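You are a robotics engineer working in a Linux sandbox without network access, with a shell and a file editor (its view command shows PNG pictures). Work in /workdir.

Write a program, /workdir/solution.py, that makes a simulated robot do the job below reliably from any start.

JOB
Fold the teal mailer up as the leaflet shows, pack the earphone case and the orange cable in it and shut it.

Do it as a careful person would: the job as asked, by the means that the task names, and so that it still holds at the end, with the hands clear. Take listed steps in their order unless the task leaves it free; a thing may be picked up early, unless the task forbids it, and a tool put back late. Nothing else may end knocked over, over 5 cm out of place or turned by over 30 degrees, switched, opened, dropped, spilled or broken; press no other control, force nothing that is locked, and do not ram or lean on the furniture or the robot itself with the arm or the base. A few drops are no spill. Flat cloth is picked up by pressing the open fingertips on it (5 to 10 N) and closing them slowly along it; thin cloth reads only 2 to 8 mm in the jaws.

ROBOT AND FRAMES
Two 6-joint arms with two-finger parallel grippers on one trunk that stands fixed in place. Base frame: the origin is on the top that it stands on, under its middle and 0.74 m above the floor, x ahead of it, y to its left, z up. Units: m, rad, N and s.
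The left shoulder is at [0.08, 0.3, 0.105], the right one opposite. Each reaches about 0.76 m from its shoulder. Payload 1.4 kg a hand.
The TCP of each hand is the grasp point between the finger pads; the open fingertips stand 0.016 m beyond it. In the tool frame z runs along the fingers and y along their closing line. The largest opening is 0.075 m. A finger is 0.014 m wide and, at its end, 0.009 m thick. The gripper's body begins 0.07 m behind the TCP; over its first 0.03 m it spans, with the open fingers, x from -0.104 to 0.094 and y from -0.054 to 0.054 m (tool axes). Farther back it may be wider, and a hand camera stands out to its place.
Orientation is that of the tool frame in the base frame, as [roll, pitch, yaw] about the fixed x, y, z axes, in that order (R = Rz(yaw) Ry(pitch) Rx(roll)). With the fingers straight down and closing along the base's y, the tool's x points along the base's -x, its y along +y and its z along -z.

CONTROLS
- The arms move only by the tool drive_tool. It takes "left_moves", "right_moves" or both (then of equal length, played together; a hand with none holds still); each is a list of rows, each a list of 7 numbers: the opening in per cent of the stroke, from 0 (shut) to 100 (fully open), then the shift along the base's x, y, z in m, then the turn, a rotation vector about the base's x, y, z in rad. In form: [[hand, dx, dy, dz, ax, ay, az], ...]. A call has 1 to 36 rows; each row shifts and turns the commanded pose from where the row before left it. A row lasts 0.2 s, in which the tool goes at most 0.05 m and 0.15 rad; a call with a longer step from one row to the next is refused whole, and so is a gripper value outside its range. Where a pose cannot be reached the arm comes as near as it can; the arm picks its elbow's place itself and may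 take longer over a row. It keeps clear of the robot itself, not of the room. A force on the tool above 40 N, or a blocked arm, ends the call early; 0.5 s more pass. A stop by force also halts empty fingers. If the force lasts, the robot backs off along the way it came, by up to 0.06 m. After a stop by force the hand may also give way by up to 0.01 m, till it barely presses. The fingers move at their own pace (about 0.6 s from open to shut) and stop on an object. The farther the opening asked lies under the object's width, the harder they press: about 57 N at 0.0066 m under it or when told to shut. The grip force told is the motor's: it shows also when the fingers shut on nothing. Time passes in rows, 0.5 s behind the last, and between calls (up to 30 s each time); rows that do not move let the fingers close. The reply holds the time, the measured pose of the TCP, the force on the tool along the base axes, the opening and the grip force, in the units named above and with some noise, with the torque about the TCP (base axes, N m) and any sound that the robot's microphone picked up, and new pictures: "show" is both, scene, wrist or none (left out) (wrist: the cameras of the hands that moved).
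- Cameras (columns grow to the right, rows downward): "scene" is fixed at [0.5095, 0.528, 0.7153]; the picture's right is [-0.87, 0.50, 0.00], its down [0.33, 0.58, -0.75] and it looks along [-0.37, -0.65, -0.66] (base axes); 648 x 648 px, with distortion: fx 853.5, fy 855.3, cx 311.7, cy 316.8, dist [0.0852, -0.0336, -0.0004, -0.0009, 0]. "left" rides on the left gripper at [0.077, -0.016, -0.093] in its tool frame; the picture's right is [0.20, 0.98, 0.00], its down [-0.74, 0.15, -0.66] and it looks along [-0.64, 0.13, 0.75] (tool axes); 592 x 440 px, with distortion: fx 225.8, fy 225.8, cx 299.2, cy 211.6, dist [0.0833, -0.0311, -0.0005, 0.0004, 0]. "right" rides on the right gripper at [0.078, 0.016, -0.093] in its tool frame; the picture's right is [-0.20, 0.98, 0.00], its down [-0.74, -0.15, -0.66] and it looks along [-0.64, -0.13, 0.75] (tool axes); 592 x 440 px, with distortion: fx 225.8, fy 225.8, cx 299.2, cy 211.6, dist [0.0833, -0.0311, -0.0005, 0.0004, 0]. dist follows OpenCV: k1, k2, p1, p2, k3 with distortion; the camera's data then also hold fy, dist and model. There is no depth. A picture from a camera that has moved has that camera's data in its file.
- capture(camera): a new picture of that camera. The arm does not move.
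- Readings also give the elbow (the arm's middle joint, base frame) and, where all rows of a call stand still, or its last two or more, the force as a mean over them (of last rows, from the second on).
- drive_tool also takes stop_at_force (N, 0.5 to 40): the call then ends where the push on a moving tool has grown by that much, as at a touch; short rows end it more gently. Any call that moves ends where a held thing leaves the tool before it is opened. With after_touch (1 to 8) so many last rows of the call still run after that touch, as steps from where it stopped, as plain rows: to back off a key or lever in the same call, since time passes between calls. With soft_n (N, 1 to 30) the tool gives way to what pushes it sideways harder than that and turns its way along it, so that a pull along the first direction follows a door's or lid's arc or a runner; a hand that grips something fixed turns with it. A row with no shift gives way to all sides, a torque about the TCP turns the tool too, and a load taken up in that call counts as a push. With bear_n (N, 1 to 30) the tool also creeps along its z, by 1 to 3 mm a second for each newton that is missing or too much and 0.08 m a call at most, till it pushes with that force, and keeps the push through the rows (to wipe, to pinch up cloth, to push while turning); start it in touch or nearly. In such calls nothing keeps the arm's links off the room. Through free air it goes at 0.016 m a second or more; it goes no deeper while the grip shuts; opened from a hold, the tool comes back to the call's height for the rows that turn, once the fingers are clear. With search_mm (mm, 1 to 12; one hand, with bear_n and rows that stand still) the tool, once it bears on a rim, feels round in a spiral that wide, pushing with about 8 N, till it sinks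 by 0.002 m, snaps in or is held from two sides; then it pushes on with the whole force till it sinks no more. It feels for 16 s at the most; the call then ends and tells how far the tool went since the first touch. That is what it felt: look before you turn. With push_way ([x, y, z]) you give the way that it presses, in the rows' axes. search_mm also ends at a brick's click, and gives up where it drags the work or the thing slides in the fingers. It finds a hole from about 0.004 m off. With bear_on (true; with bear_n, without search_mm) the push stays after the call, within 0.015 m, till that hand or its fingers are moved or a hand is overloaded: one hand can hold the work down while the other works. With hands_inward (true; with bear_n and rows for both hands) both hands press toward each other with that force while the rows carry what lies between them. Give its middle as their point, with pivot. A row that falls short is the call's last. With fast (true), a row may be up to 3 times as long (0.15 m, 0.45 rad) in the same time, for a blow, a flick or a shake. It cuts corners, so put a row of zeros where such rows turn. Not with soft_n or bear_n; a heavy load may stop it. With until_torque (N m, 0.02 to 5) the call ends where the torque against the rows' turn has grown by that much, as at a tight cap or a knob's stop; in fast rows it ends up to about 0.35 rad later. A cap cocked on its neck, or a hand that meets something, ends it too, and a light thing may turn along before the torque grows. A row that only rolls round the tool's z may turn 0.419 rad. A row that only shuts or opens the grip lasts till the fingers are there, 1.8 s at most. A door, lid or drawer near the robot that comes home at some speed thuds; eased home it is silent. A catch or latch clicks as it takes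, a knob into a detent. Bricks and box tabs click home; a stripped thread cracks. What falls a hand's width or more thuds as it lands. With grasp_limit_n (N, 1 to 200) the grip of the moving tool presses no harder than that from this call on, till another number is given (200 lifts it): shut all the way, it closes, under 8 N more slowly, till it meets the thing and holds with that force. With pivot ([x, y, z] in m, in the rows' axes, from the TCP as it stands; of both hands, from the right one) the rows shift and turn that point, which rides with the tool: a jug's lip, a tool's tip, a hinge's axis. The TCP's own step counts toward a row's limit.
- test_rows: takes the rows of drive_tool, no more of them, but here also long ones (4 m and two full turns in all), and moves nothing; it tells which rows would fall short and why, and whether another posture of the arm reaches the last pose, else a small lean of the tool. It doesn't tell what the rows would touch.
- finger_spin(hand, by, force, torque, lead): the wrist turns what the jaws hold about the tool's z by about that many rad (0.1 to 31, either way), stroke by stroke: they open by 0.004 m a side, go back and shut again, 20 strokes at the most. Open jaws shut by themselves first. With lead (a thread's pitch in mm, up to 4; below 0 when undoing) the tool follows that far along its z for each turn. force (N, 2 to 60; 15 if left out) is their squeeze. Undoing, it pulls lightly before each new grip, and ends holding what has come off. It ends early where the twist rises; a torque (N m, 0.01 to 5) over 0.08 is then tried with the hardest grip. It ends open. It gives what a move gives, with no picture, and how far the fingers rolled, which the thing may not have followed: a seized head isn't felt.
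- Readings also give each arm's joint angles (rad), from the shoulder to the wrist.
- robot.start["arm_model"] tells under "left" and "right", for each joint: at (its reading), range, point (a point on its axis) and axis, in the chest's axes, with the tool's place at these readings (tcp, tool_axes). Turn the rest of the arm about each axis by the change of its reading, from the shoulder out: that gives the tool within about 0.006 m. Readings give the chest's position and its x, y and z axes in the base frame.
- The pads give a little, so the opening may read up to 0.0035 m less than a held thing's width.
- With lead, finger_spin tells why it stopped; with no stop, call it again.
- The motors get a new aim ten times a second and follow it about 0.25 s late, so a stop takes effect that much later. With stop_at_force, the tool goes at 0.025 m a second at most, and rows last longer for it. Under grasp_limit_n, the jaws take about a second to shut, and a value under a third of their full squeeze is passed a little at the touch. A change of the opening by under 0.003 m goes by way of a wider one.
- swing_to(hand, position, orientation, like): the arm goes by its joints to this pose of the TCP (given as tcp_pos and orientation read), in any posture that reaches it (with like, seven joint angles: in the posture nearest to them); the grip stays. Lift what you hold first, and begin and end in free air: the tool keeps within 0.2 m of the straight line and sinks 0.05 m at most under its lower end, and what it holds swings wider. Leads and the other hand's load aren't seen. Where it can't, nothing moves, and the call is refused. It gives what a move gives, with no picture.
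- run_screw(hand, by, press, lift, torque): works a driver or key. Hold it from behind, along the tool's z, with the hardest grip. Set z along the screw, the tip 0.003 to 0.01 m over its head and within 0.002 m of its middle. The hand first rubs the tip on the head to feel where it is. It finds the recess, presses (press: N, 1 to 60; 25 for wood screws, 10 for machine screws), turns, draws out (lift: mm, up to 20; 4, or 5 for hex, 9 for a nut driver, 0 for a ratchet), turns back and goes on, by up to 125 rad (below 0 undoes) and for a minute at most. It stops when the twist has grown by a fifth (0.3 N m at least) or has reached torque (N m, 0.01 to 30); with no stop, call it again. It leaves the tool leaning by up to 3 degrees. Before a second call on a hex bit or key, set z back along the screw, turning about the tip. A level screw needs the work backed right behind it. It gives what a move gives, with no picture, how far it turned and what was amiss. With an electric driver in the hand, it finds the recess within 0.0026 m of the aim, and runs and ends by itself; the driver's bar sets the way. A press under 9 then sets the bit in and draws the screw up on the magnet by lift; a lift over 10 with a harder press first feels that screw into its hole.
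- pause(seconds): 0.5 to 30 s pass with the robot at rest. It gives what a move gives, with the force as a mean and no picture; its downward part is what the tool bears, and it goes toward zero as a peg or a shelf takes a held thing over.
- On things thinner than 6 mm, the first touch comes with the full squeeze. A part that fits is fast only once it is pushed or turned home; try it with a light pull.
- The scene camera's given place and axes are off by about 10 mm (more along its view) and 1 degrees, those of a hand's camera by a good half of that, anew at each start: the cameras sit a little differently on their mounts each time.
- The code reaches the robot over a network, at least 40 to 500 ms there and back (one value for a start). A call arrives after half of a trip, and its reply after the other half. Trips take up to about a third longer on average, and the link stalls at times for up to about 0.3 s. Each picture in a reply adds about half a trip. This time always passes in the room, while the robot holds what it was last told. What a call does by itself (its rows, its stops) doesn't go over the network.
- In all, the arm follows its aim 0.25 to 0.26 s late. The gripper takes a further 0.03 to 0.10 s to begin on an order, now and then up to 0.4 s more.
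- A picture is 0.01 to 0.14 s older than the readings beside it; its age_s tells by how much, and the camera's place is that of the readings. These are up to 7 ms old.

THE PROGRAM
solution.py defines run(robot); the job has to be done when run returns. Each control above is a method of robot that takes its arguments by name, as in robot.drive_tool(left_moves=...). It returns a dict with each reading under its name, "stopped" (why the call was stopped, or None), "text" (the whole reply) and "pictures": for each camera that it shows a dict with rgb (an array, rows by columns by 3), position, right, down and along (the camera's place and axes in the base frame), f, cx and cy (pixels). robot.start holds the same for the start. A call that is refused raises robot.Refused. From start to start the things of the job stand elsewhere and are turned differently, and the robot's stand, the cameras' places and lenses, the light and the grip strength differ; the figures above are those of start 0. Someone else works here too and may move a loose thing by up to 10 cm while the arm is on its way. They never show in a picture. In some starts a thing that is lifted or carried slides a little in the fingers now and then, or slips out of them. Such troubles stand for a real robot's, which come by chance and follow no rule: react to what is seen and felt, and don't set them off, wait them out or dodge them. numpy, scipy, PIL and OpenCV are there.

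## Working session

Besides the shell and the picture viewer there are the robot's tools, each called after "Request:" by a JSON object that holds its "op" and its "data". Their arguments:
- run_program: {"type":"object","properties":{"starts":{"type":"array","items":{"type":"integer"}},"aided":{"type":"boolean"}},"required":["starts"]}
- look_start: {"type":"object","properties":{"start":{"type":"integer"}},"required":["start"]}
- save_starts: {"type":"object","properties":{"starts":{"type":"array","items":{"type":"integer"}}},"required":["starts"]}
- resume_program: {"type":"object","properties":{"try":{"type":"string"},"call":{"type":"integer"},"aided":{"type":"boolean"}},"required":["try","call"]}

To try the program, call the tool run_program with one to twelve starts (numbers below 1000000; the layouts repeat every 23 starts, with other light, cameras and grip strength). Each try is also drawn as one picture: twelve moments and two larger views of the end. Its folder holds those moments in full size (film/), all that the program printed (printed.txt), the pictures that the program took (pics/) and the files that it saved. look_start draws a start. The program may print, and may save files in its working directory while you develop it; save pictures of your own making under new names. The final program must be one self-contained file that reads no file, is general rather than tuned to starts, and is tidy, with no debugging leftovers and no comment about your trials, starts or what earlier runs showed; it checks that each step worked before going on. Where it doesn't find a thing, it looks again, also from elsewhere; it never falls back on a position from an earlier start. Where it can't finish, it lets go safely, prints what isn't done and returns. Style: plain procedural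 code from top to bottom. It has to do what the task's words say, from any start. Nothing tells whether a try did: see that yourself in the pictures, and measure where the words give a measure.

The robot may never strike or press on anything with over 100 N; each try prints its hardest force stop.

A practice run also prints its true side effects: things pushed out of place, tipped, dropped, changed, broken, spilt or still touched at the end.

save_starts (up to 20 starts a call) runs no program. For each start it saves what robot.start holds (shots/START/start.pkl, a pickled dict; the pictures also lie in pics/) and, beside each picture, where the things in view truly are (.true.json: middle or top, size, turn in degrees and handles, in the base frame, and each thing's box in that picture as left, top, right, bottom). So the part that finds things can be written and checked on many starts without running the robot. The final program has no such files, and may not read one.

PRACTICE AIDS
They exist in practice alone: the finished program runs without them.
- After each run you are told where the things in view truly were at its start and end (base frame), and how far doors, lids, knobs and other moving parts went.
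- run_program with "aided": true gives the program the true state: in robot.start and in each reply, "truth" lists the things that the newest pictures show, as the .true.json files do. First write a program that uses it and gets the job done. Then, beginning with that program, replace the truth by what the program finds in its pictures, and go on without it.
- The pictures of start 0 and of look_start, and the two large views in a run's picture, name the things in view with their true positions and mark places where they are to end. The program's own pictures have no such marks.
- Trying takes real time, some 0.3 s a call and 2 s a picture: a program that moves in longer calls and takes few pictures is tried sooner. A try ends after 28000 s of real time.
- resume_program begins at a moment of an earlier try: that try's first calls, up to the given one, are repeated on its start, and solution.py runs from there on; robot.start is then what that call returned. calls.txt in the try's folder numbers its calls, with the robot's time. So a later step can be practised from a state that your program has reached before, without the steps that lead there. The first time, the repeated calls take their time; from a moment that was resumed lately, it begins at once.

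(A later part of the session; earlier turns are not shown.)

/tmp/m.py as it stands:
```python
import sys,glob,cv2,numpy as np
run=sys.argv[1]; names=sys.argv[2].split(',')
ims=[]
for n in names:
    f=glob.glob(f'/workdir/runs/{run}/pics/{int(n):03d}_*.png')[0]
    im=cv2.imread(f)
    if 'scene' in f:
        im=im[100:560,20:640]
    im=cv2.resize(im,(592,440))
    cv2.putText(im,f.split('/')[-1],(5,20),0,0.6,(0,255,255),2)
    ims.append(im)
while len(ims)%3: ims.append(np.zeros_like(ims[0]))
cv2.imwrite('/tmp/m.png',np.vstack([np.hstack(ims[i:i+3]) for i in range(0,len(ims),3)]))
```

View /tmp/before.png

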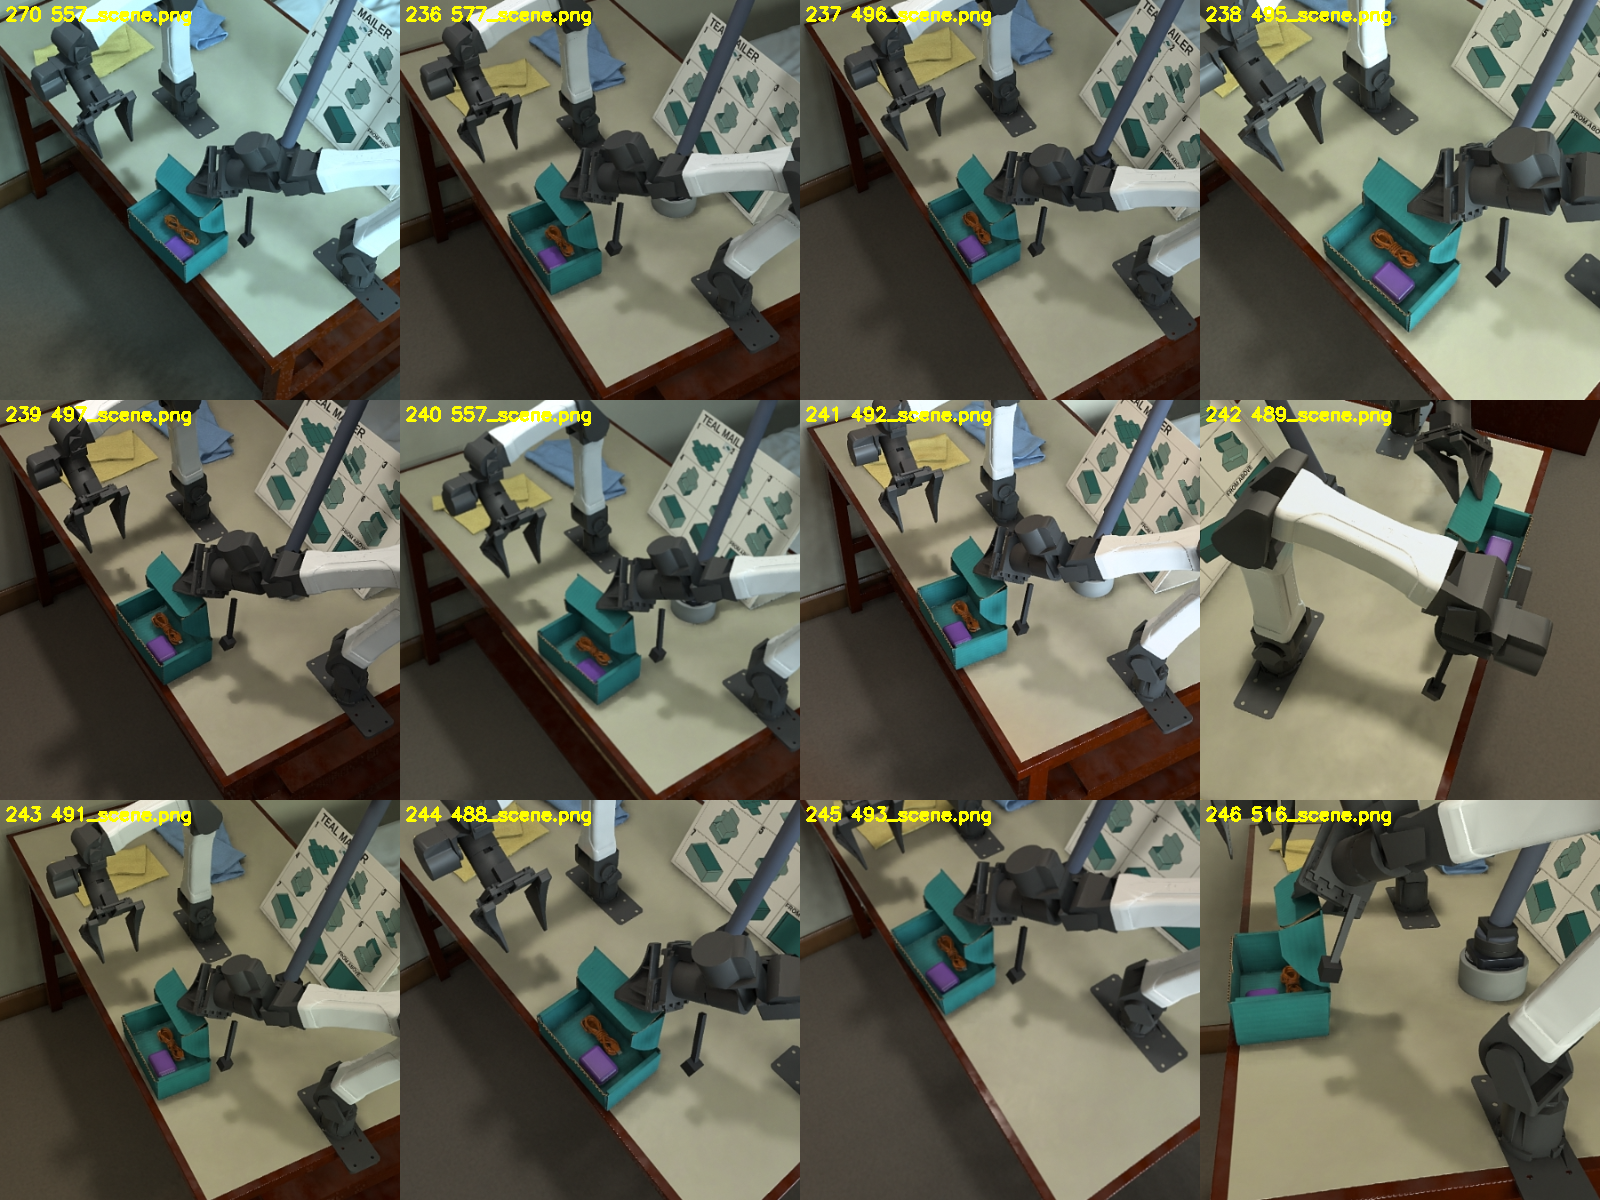

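View /tmp/end.png

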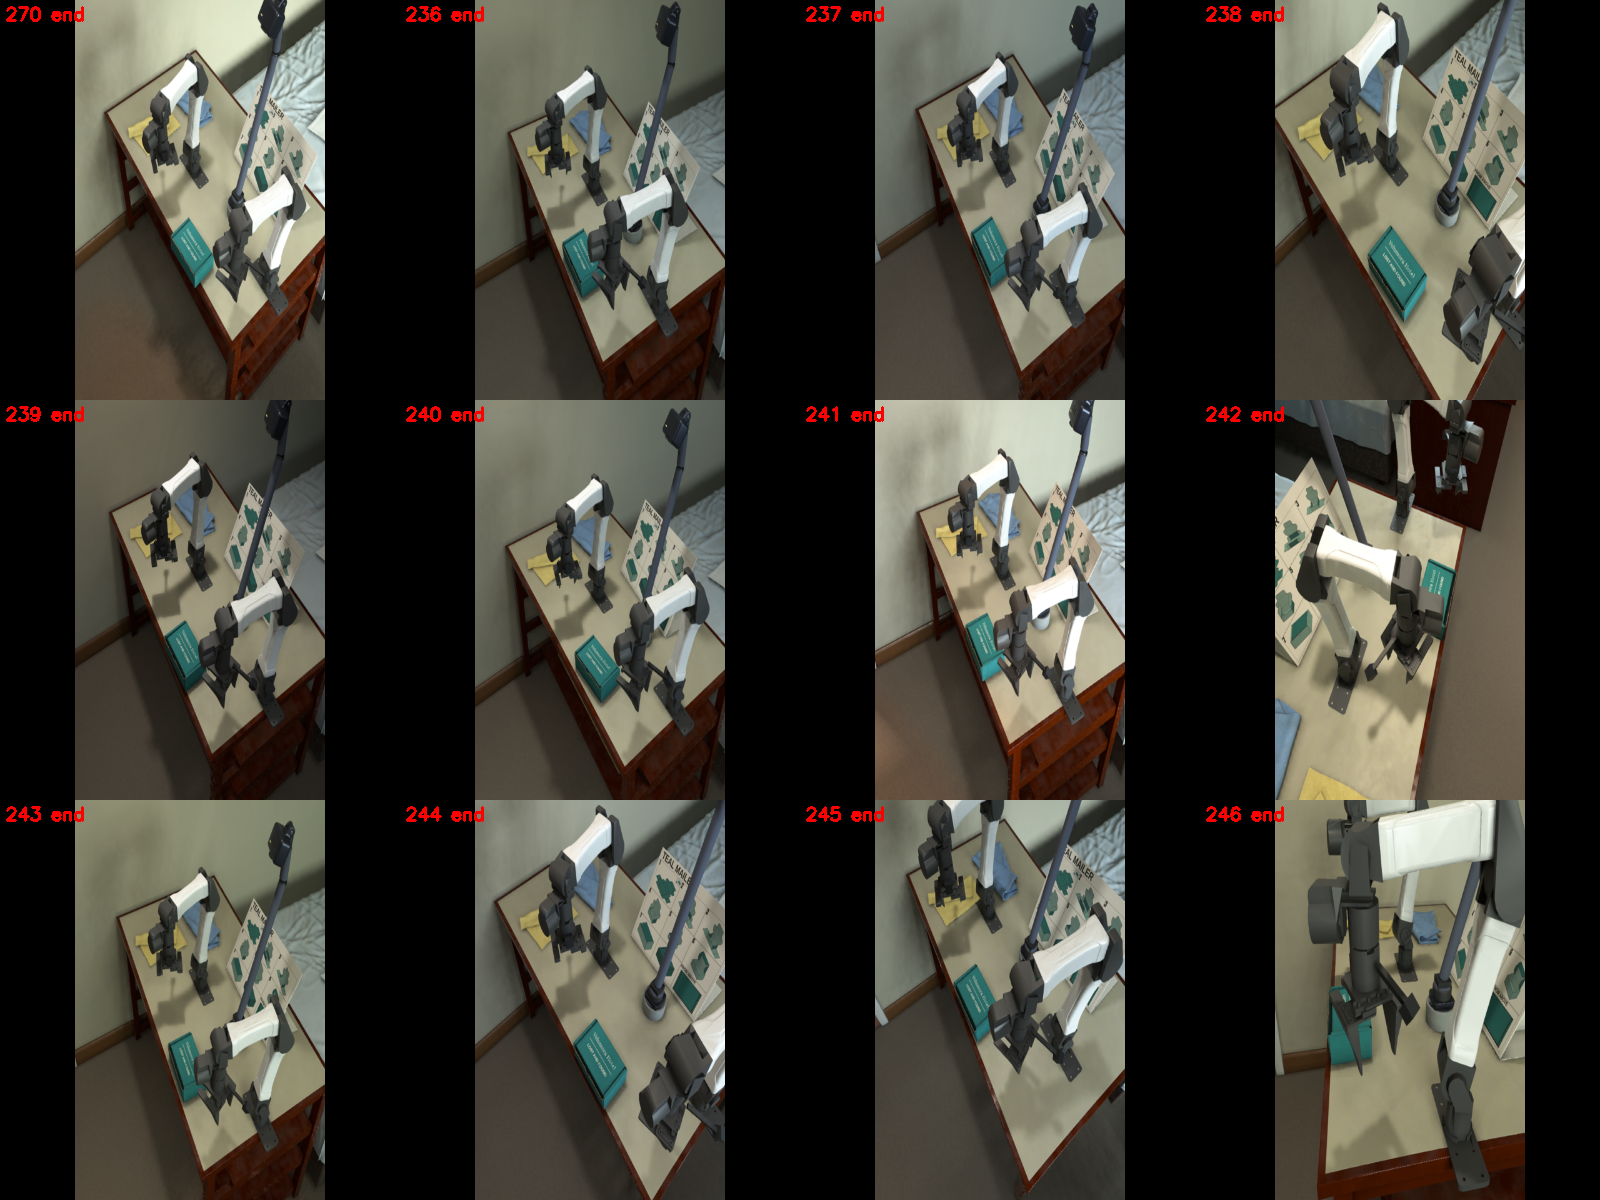

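```bash
cd /workdir && for s in 242 270 245 246; do echo == $s; ls runs/110_start$s/pics/*.png | xargs -n1 basename | sed 's/.png//' | awk -F_ '$1>350' | tr '\n' ' '; echo; done
```

```text
== 242
355_left 356_right 357_scene 360_left 361_right 362_scene 367_left 373_left 374_right 375_scene 382_left 385_left 386_right 387_scene 390_left 391_right 392_scene 397_right 403_left 404_right 405_scene 412_right 415_left 416_right 417_scene 420_left 421_right 422_scene 425_left 426_right 427_scene 449_left 450_right 451_scene 469_left 470_right 471_scene 487_left 488_right 489_scene 501_left 502_right 503_scene 511_left 512_right 513_scene 
== 270
356_left 357_right 358_scene 363_left 364_right 365_scene 368_left 369_right 370_scene 373_left 374_right 375_scene 380_left 381_right 382_scene 385_left 386_right 387_scene 392_left 398_left 399_right 400_scene 407_left 410_left 411_right 412_scene 415_left 416_right 417_scene 420_left 421_right 422_scene 428_right 435_left 436_right 437_scene 442_left 443_right 444_scene 447_left 448_right 449_scene 456_left 457_right 458_scene 463_right 466_left 467_right 468_scene 474_left 475_right 476_scene 483_right 486_left 487_right 488_scene 491_left 492_right 493_scene 496_left 497_right 498_scene 519_left 520_right 521_scene 538_left 539_right 540_scene 555_left 556_right 557_scene 570_left 571_right 572_scene 580_left 581_right 582_scene 
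== 245
356_left 357_right 358_scene 361_left 362_right 363_scene 366_left 367_right 368_scene 373_left 379_left 380_right 381_scene 388_left 391_left 392_right 393_scene 396_left 397_right 398_scene 403_right 409_left 410_right 411_scene 418_right 421_left 422_right 423_scene 426_left 427_right 428_scene 431_left 432_right 433_scene 454_left 455_right 456_scene 474_left 475_right 476_scene 491_left 492_right 493_scene 505_left 506_right 507_scene 515_left 516_right 517_scene 
== 246
351_right 352_scene 357_left 358_right 359_scene 362_left 363_right 364_scene 369_left 375_left 376_right 377_scene 380_left 381_right 382_scene 385_left 386_right 387_scene 392_left 398_left 399_right 400_scene 407_left 410_left 411_right 412_scene 415_left 416_right 417_scene 420_left 421_right 422_scene 427_right 433_left 434_right 435_scene 442_right 445_left 446_right 447_scene 450_left 451_right 452_scene 455_left 456_right 457_scene 478_left 479_right 480_scene 497_left 498_right 499_scene 514_left 515_right 516_scene 528_left 529_right 530_scene 538_left 539_right 540_scene 
```

```bash
cd /workdir && python3 /tmp/m.py 110_start242 412,415,416,488,487,451 && cp /tmp/m.png /tmp/m242.png && python3 /tmp/m.py 110_start270 428,436,437,443,444,449,458,463,468 && cp /tmp/m.png /tmp/m270.png && python3 /tmp/m.py 110_start245 373,379,381,388,391,393,396,398,411 && cp /tmp/m.png /tmp/m245.png && python3 /tmp/m.py 110_start246 369,375,377,380,382,387,392,398,400 && cp /tmp/m.png /tmp/m246.png
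```

```text
(no output)
```

View /tmp/m242.png

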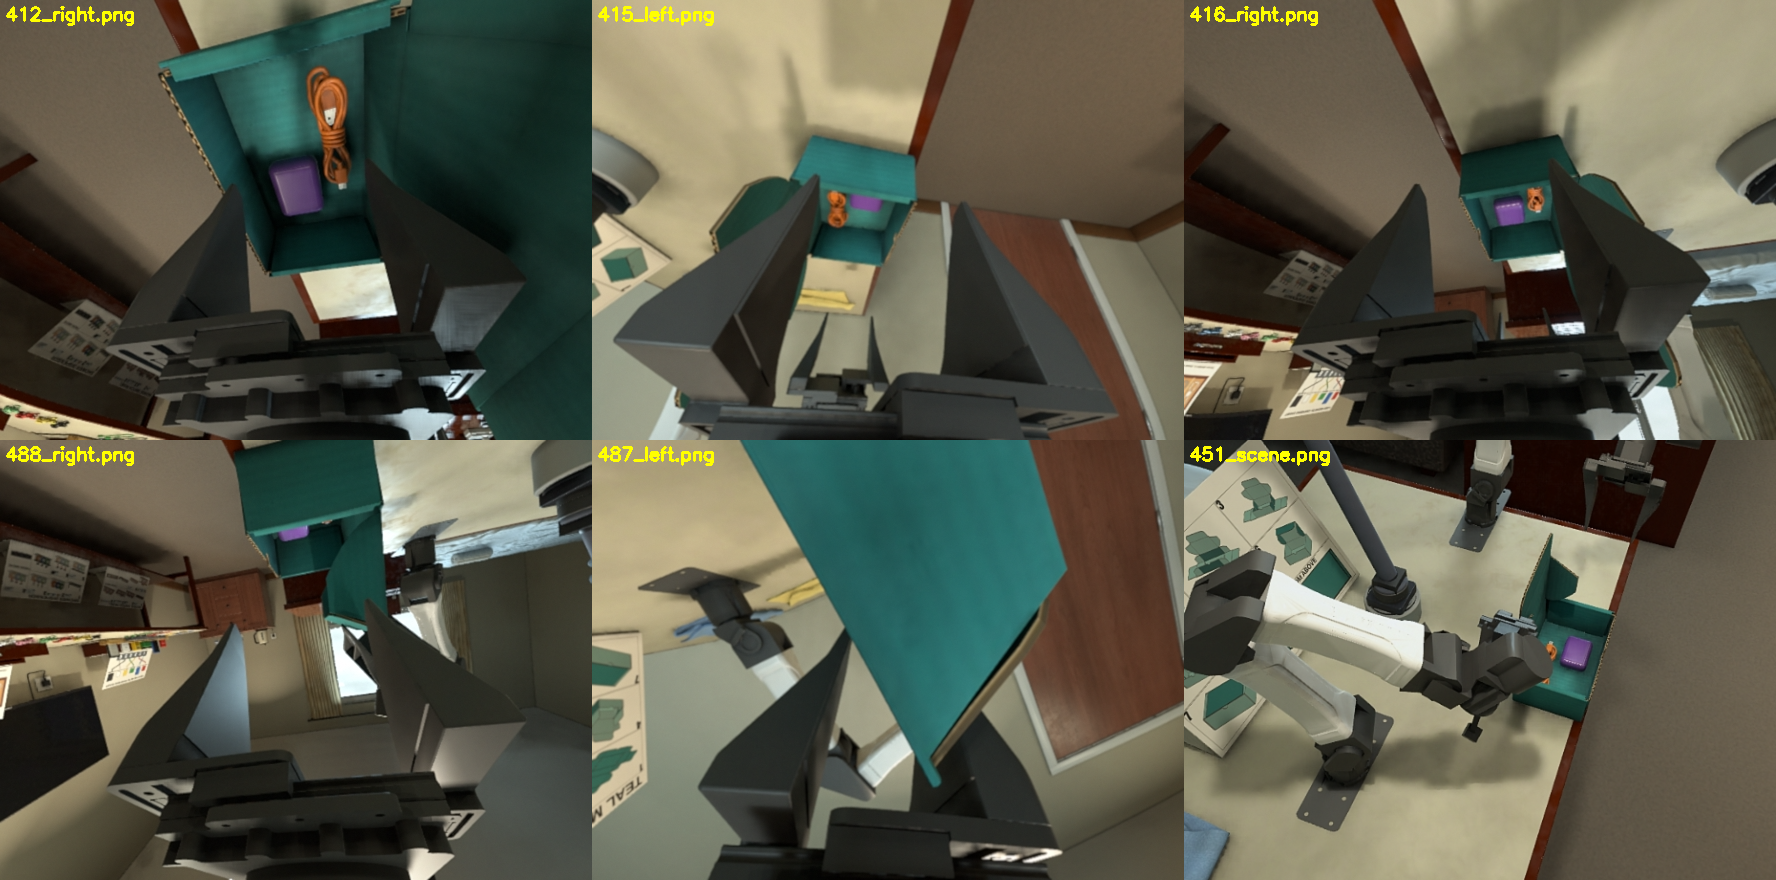

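View /tmp/m270.png

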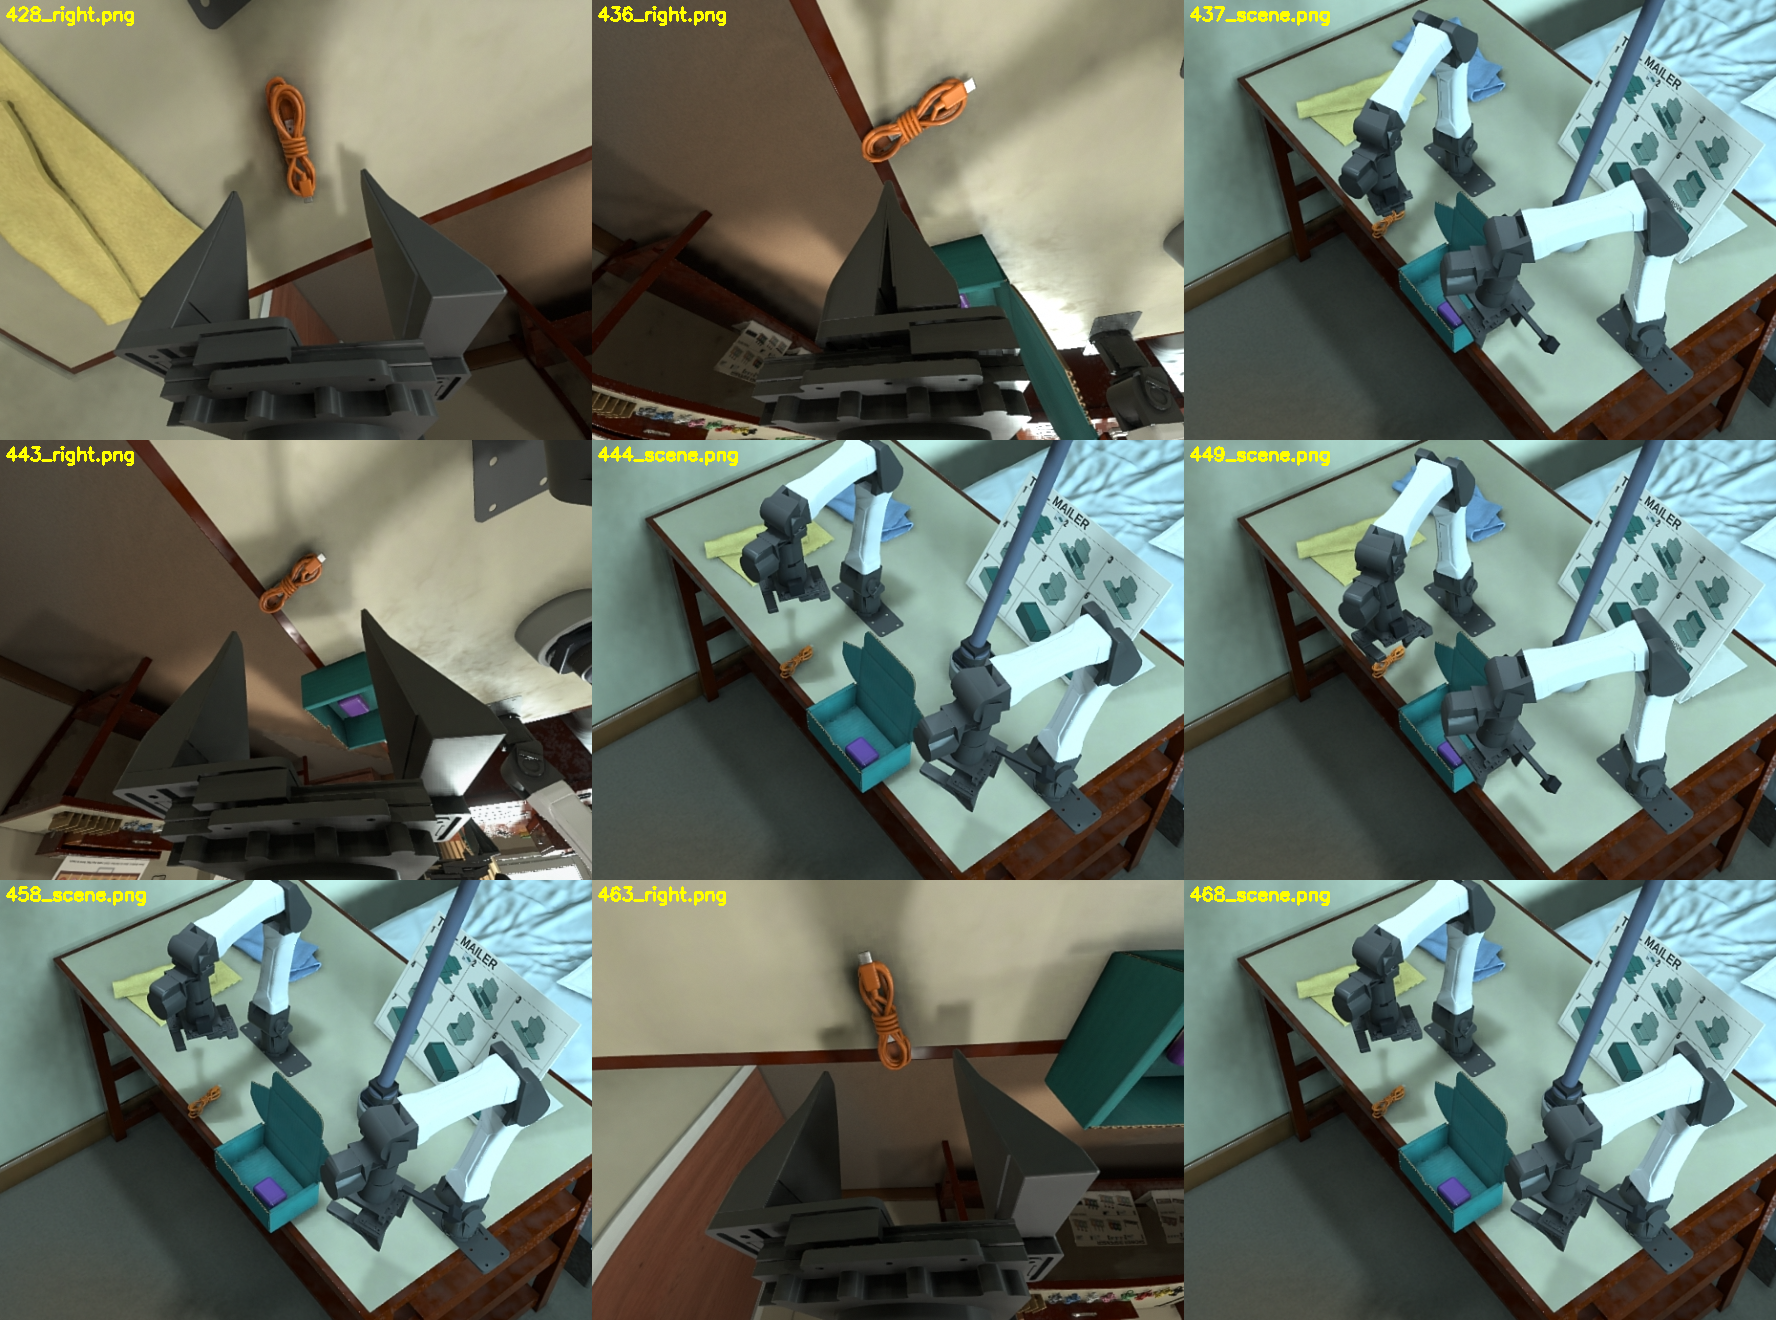

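View /tmp/m245.png

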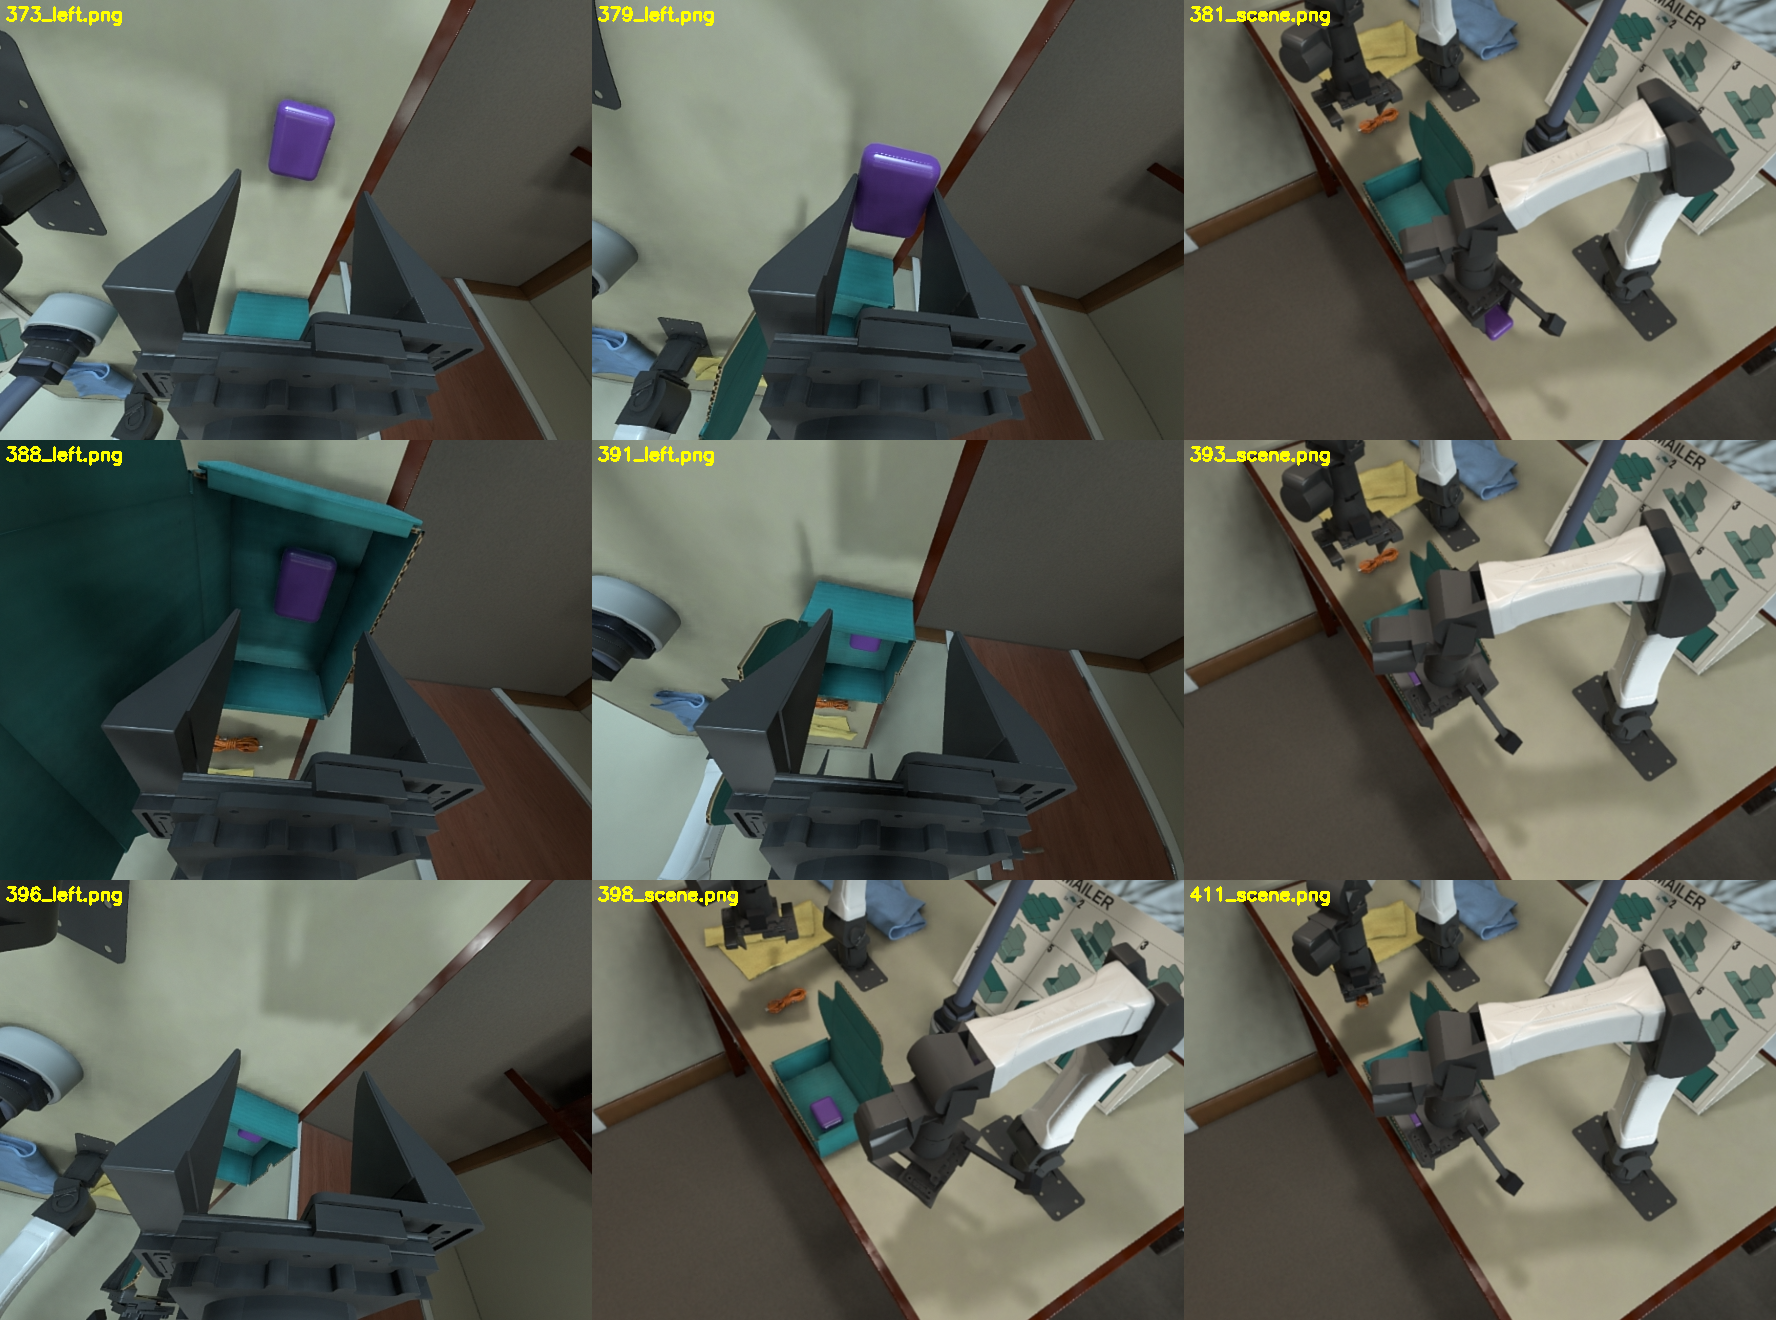

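View /tmp/m246.png

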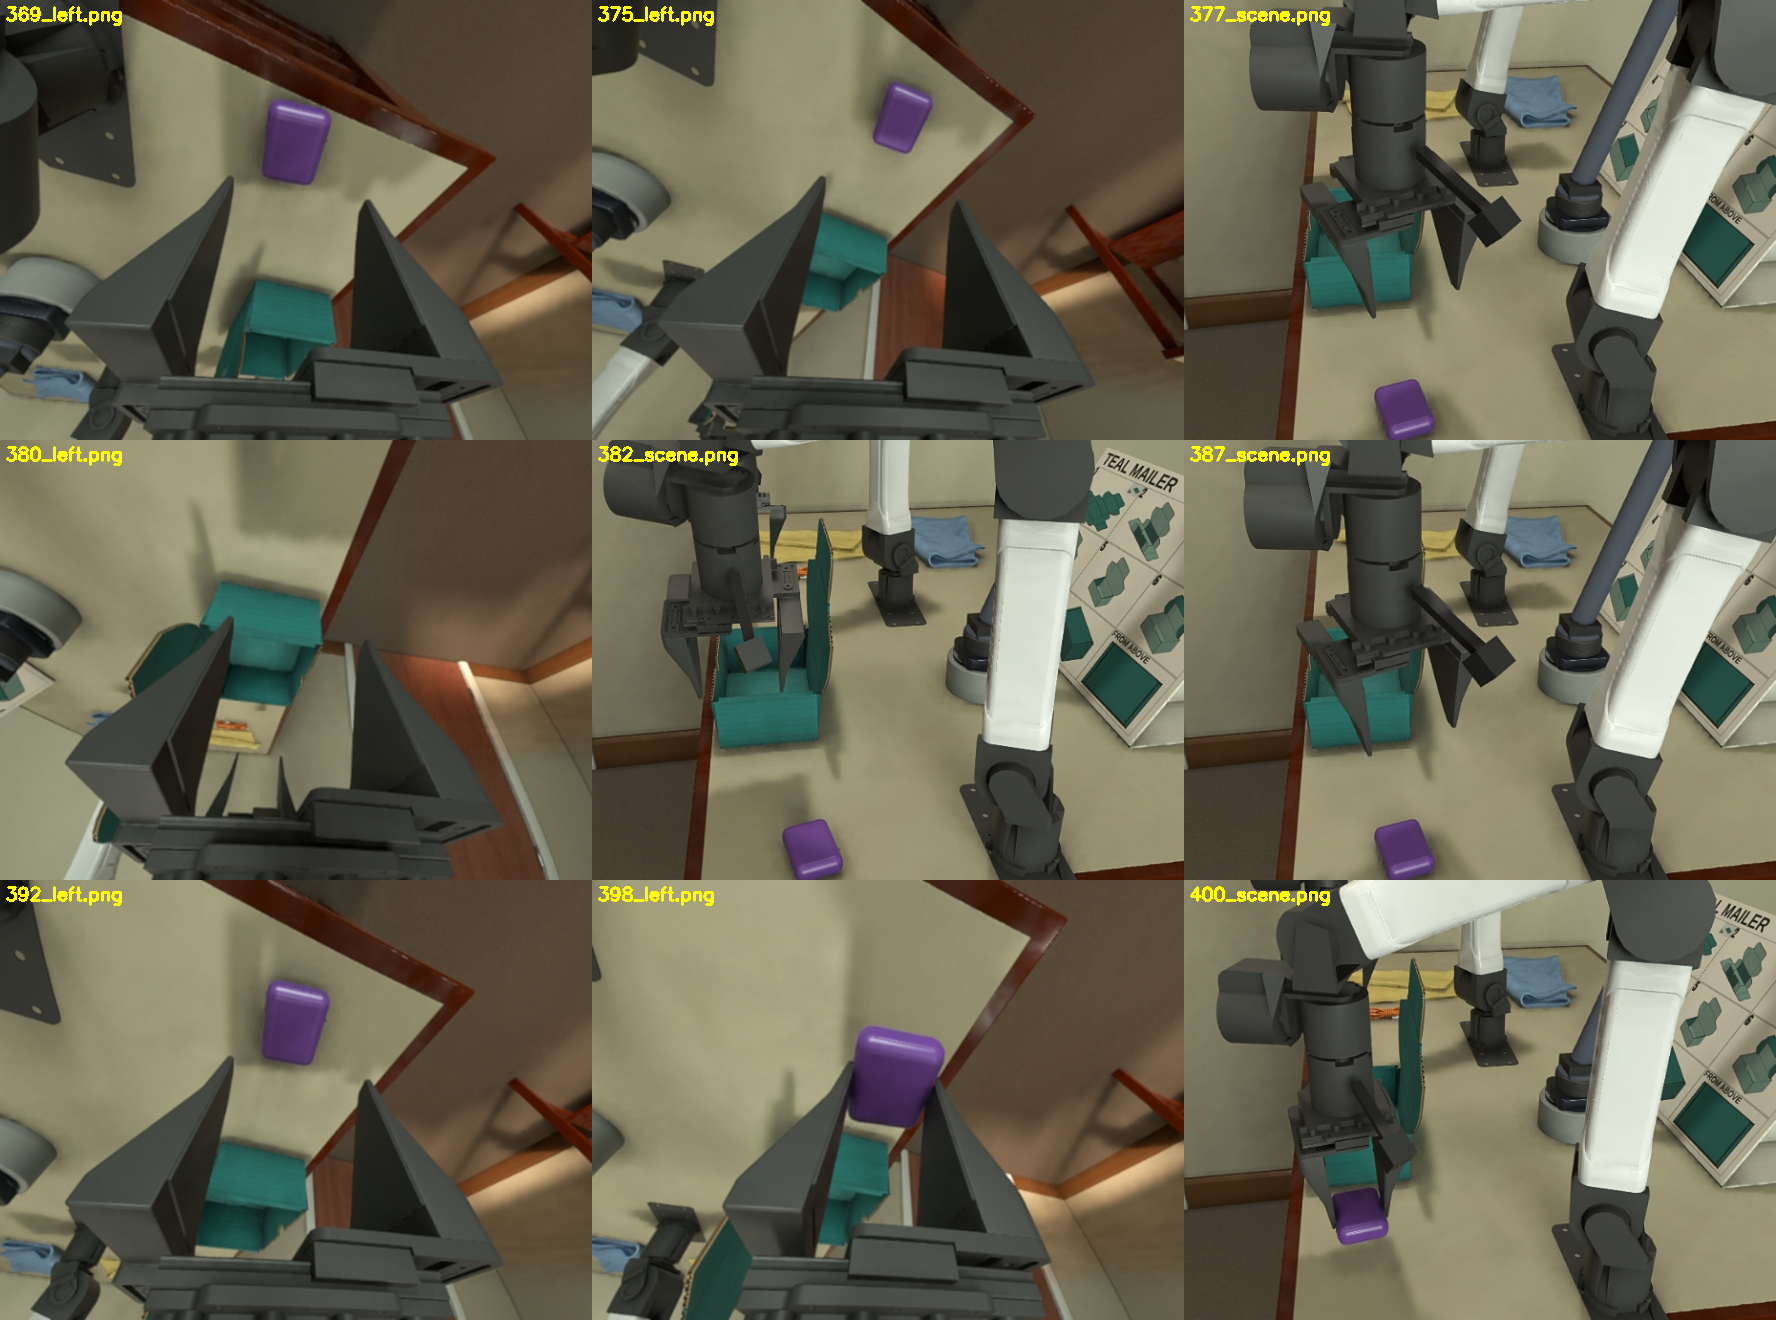

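```bash
cd /workdir && ls runs/110_start245/pics/*.png | xargs -n1 basename | sed 's/.png//' | awk -F_ '$1>325 && $1<370' | tr '\n' ' '; python3 - <<'EOF'
import glob,subprocess
fs=sorted(glob.glob('/workdir/runs/110_start245/pics/*.png'))
n=[int(f.split('/')[-1][:3]) for f in fs if ('left' in f or 'scene' in f)]
n=[k for k in n if 330<k<=368][-9:]
subprocess.run(['python3','/tmp/m.py','110_start245',','.join(map(str,n))])
EOF
for s in 236 237 238 239 240 241 242 243 244 245 246 270; do cmp -s solution.py runs/110_start$s/solution.py && echo -n "same "; done; grep -h "^CAL" runs/109_*/printed.txt | sed -E 's/.*edge ([0-9]+).*/\1/' | tr '\n' ' '
```

```text
326_left 327_right 328_scene 331_left 332_right 333_scene 338_left 339_right 340_scene 343_left 344_right 345_scene 350_left 356_left 357_right 358_scene 361_left 362_right 363_scene 366_left 367_right 368_scene same same same same same same same same same same same same 355 357 348 347 373 373 358 358 365 365 357 359 364 364 365 365 364 364 373 372 354 354 323 325 
```

View /tmp/m.png

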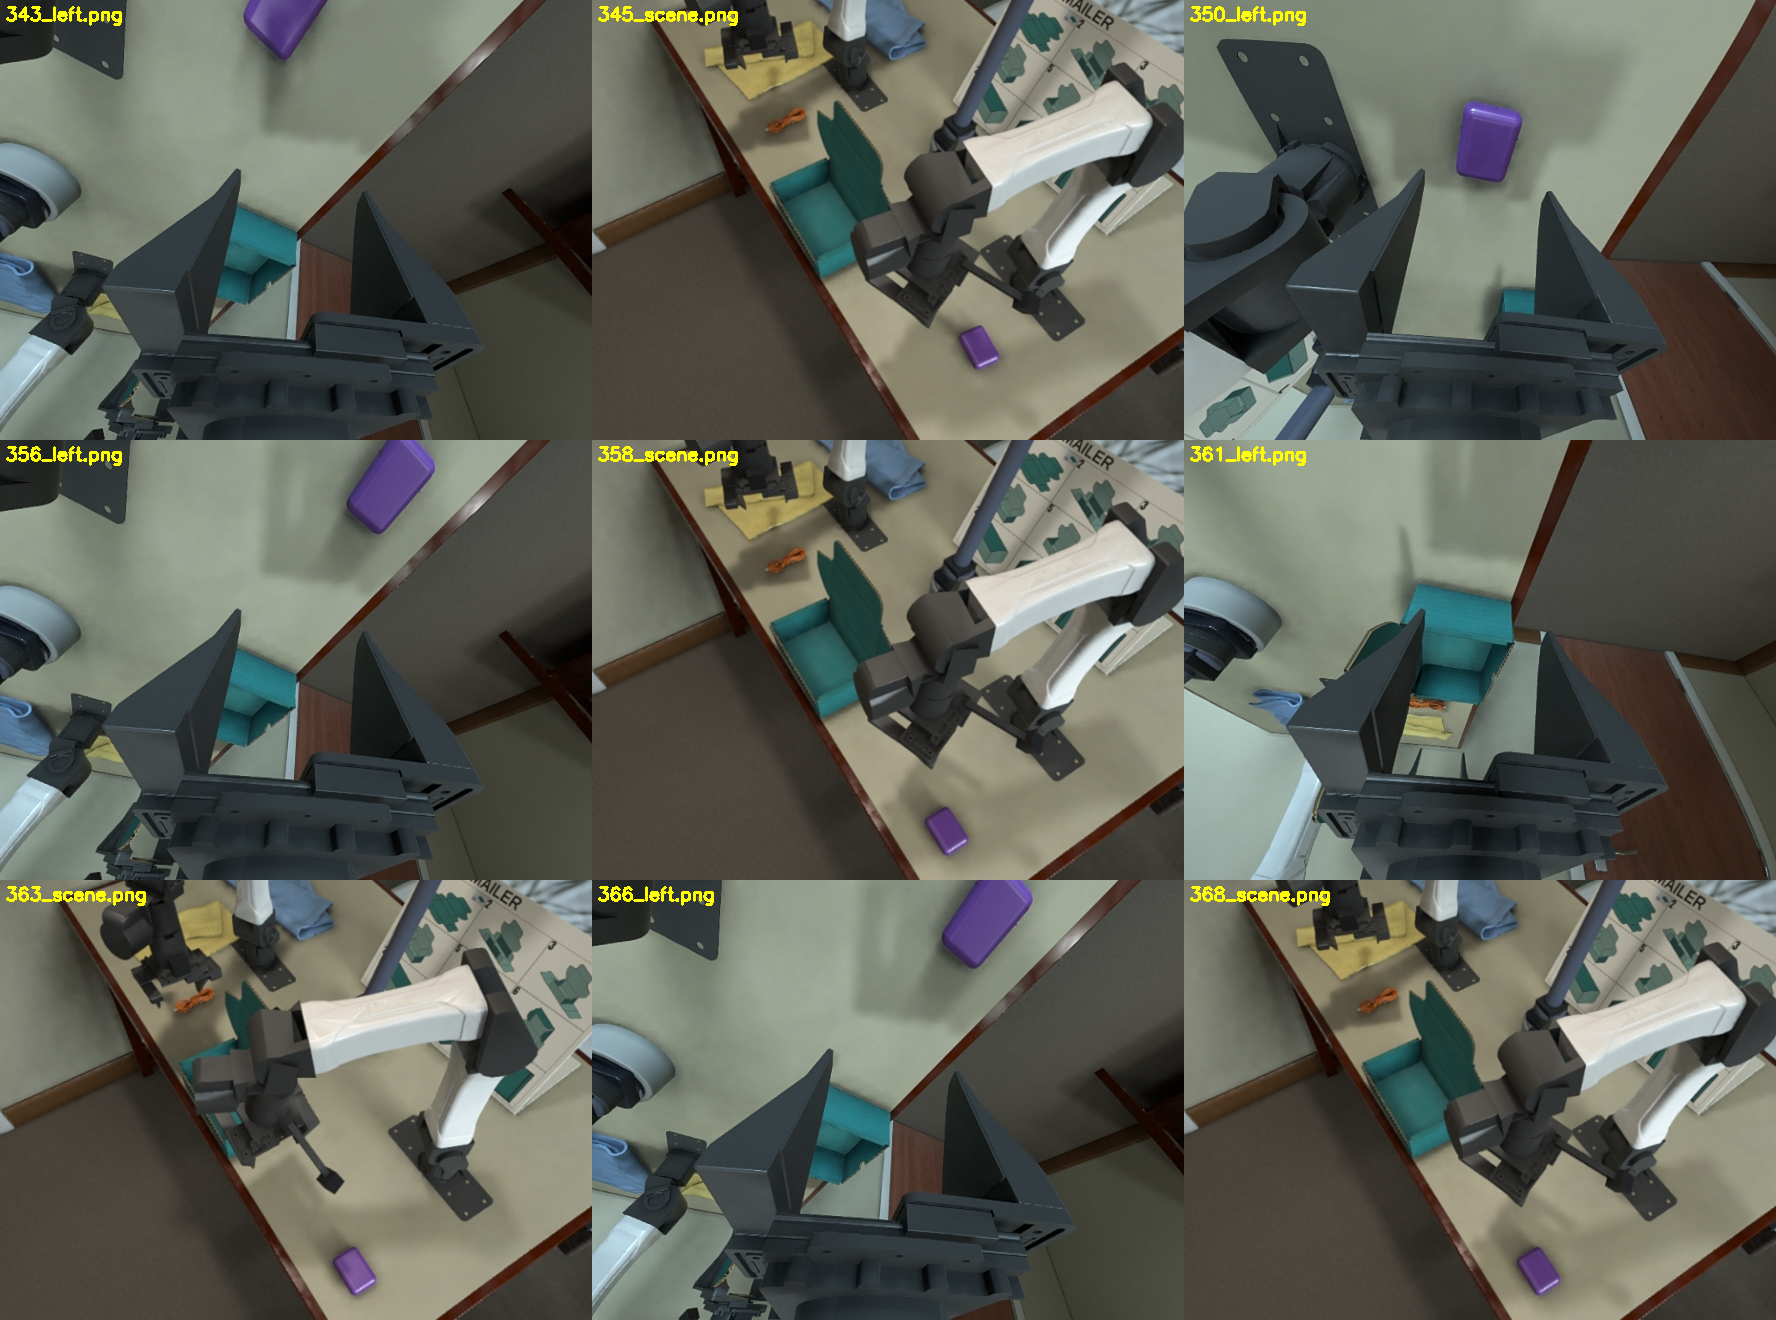

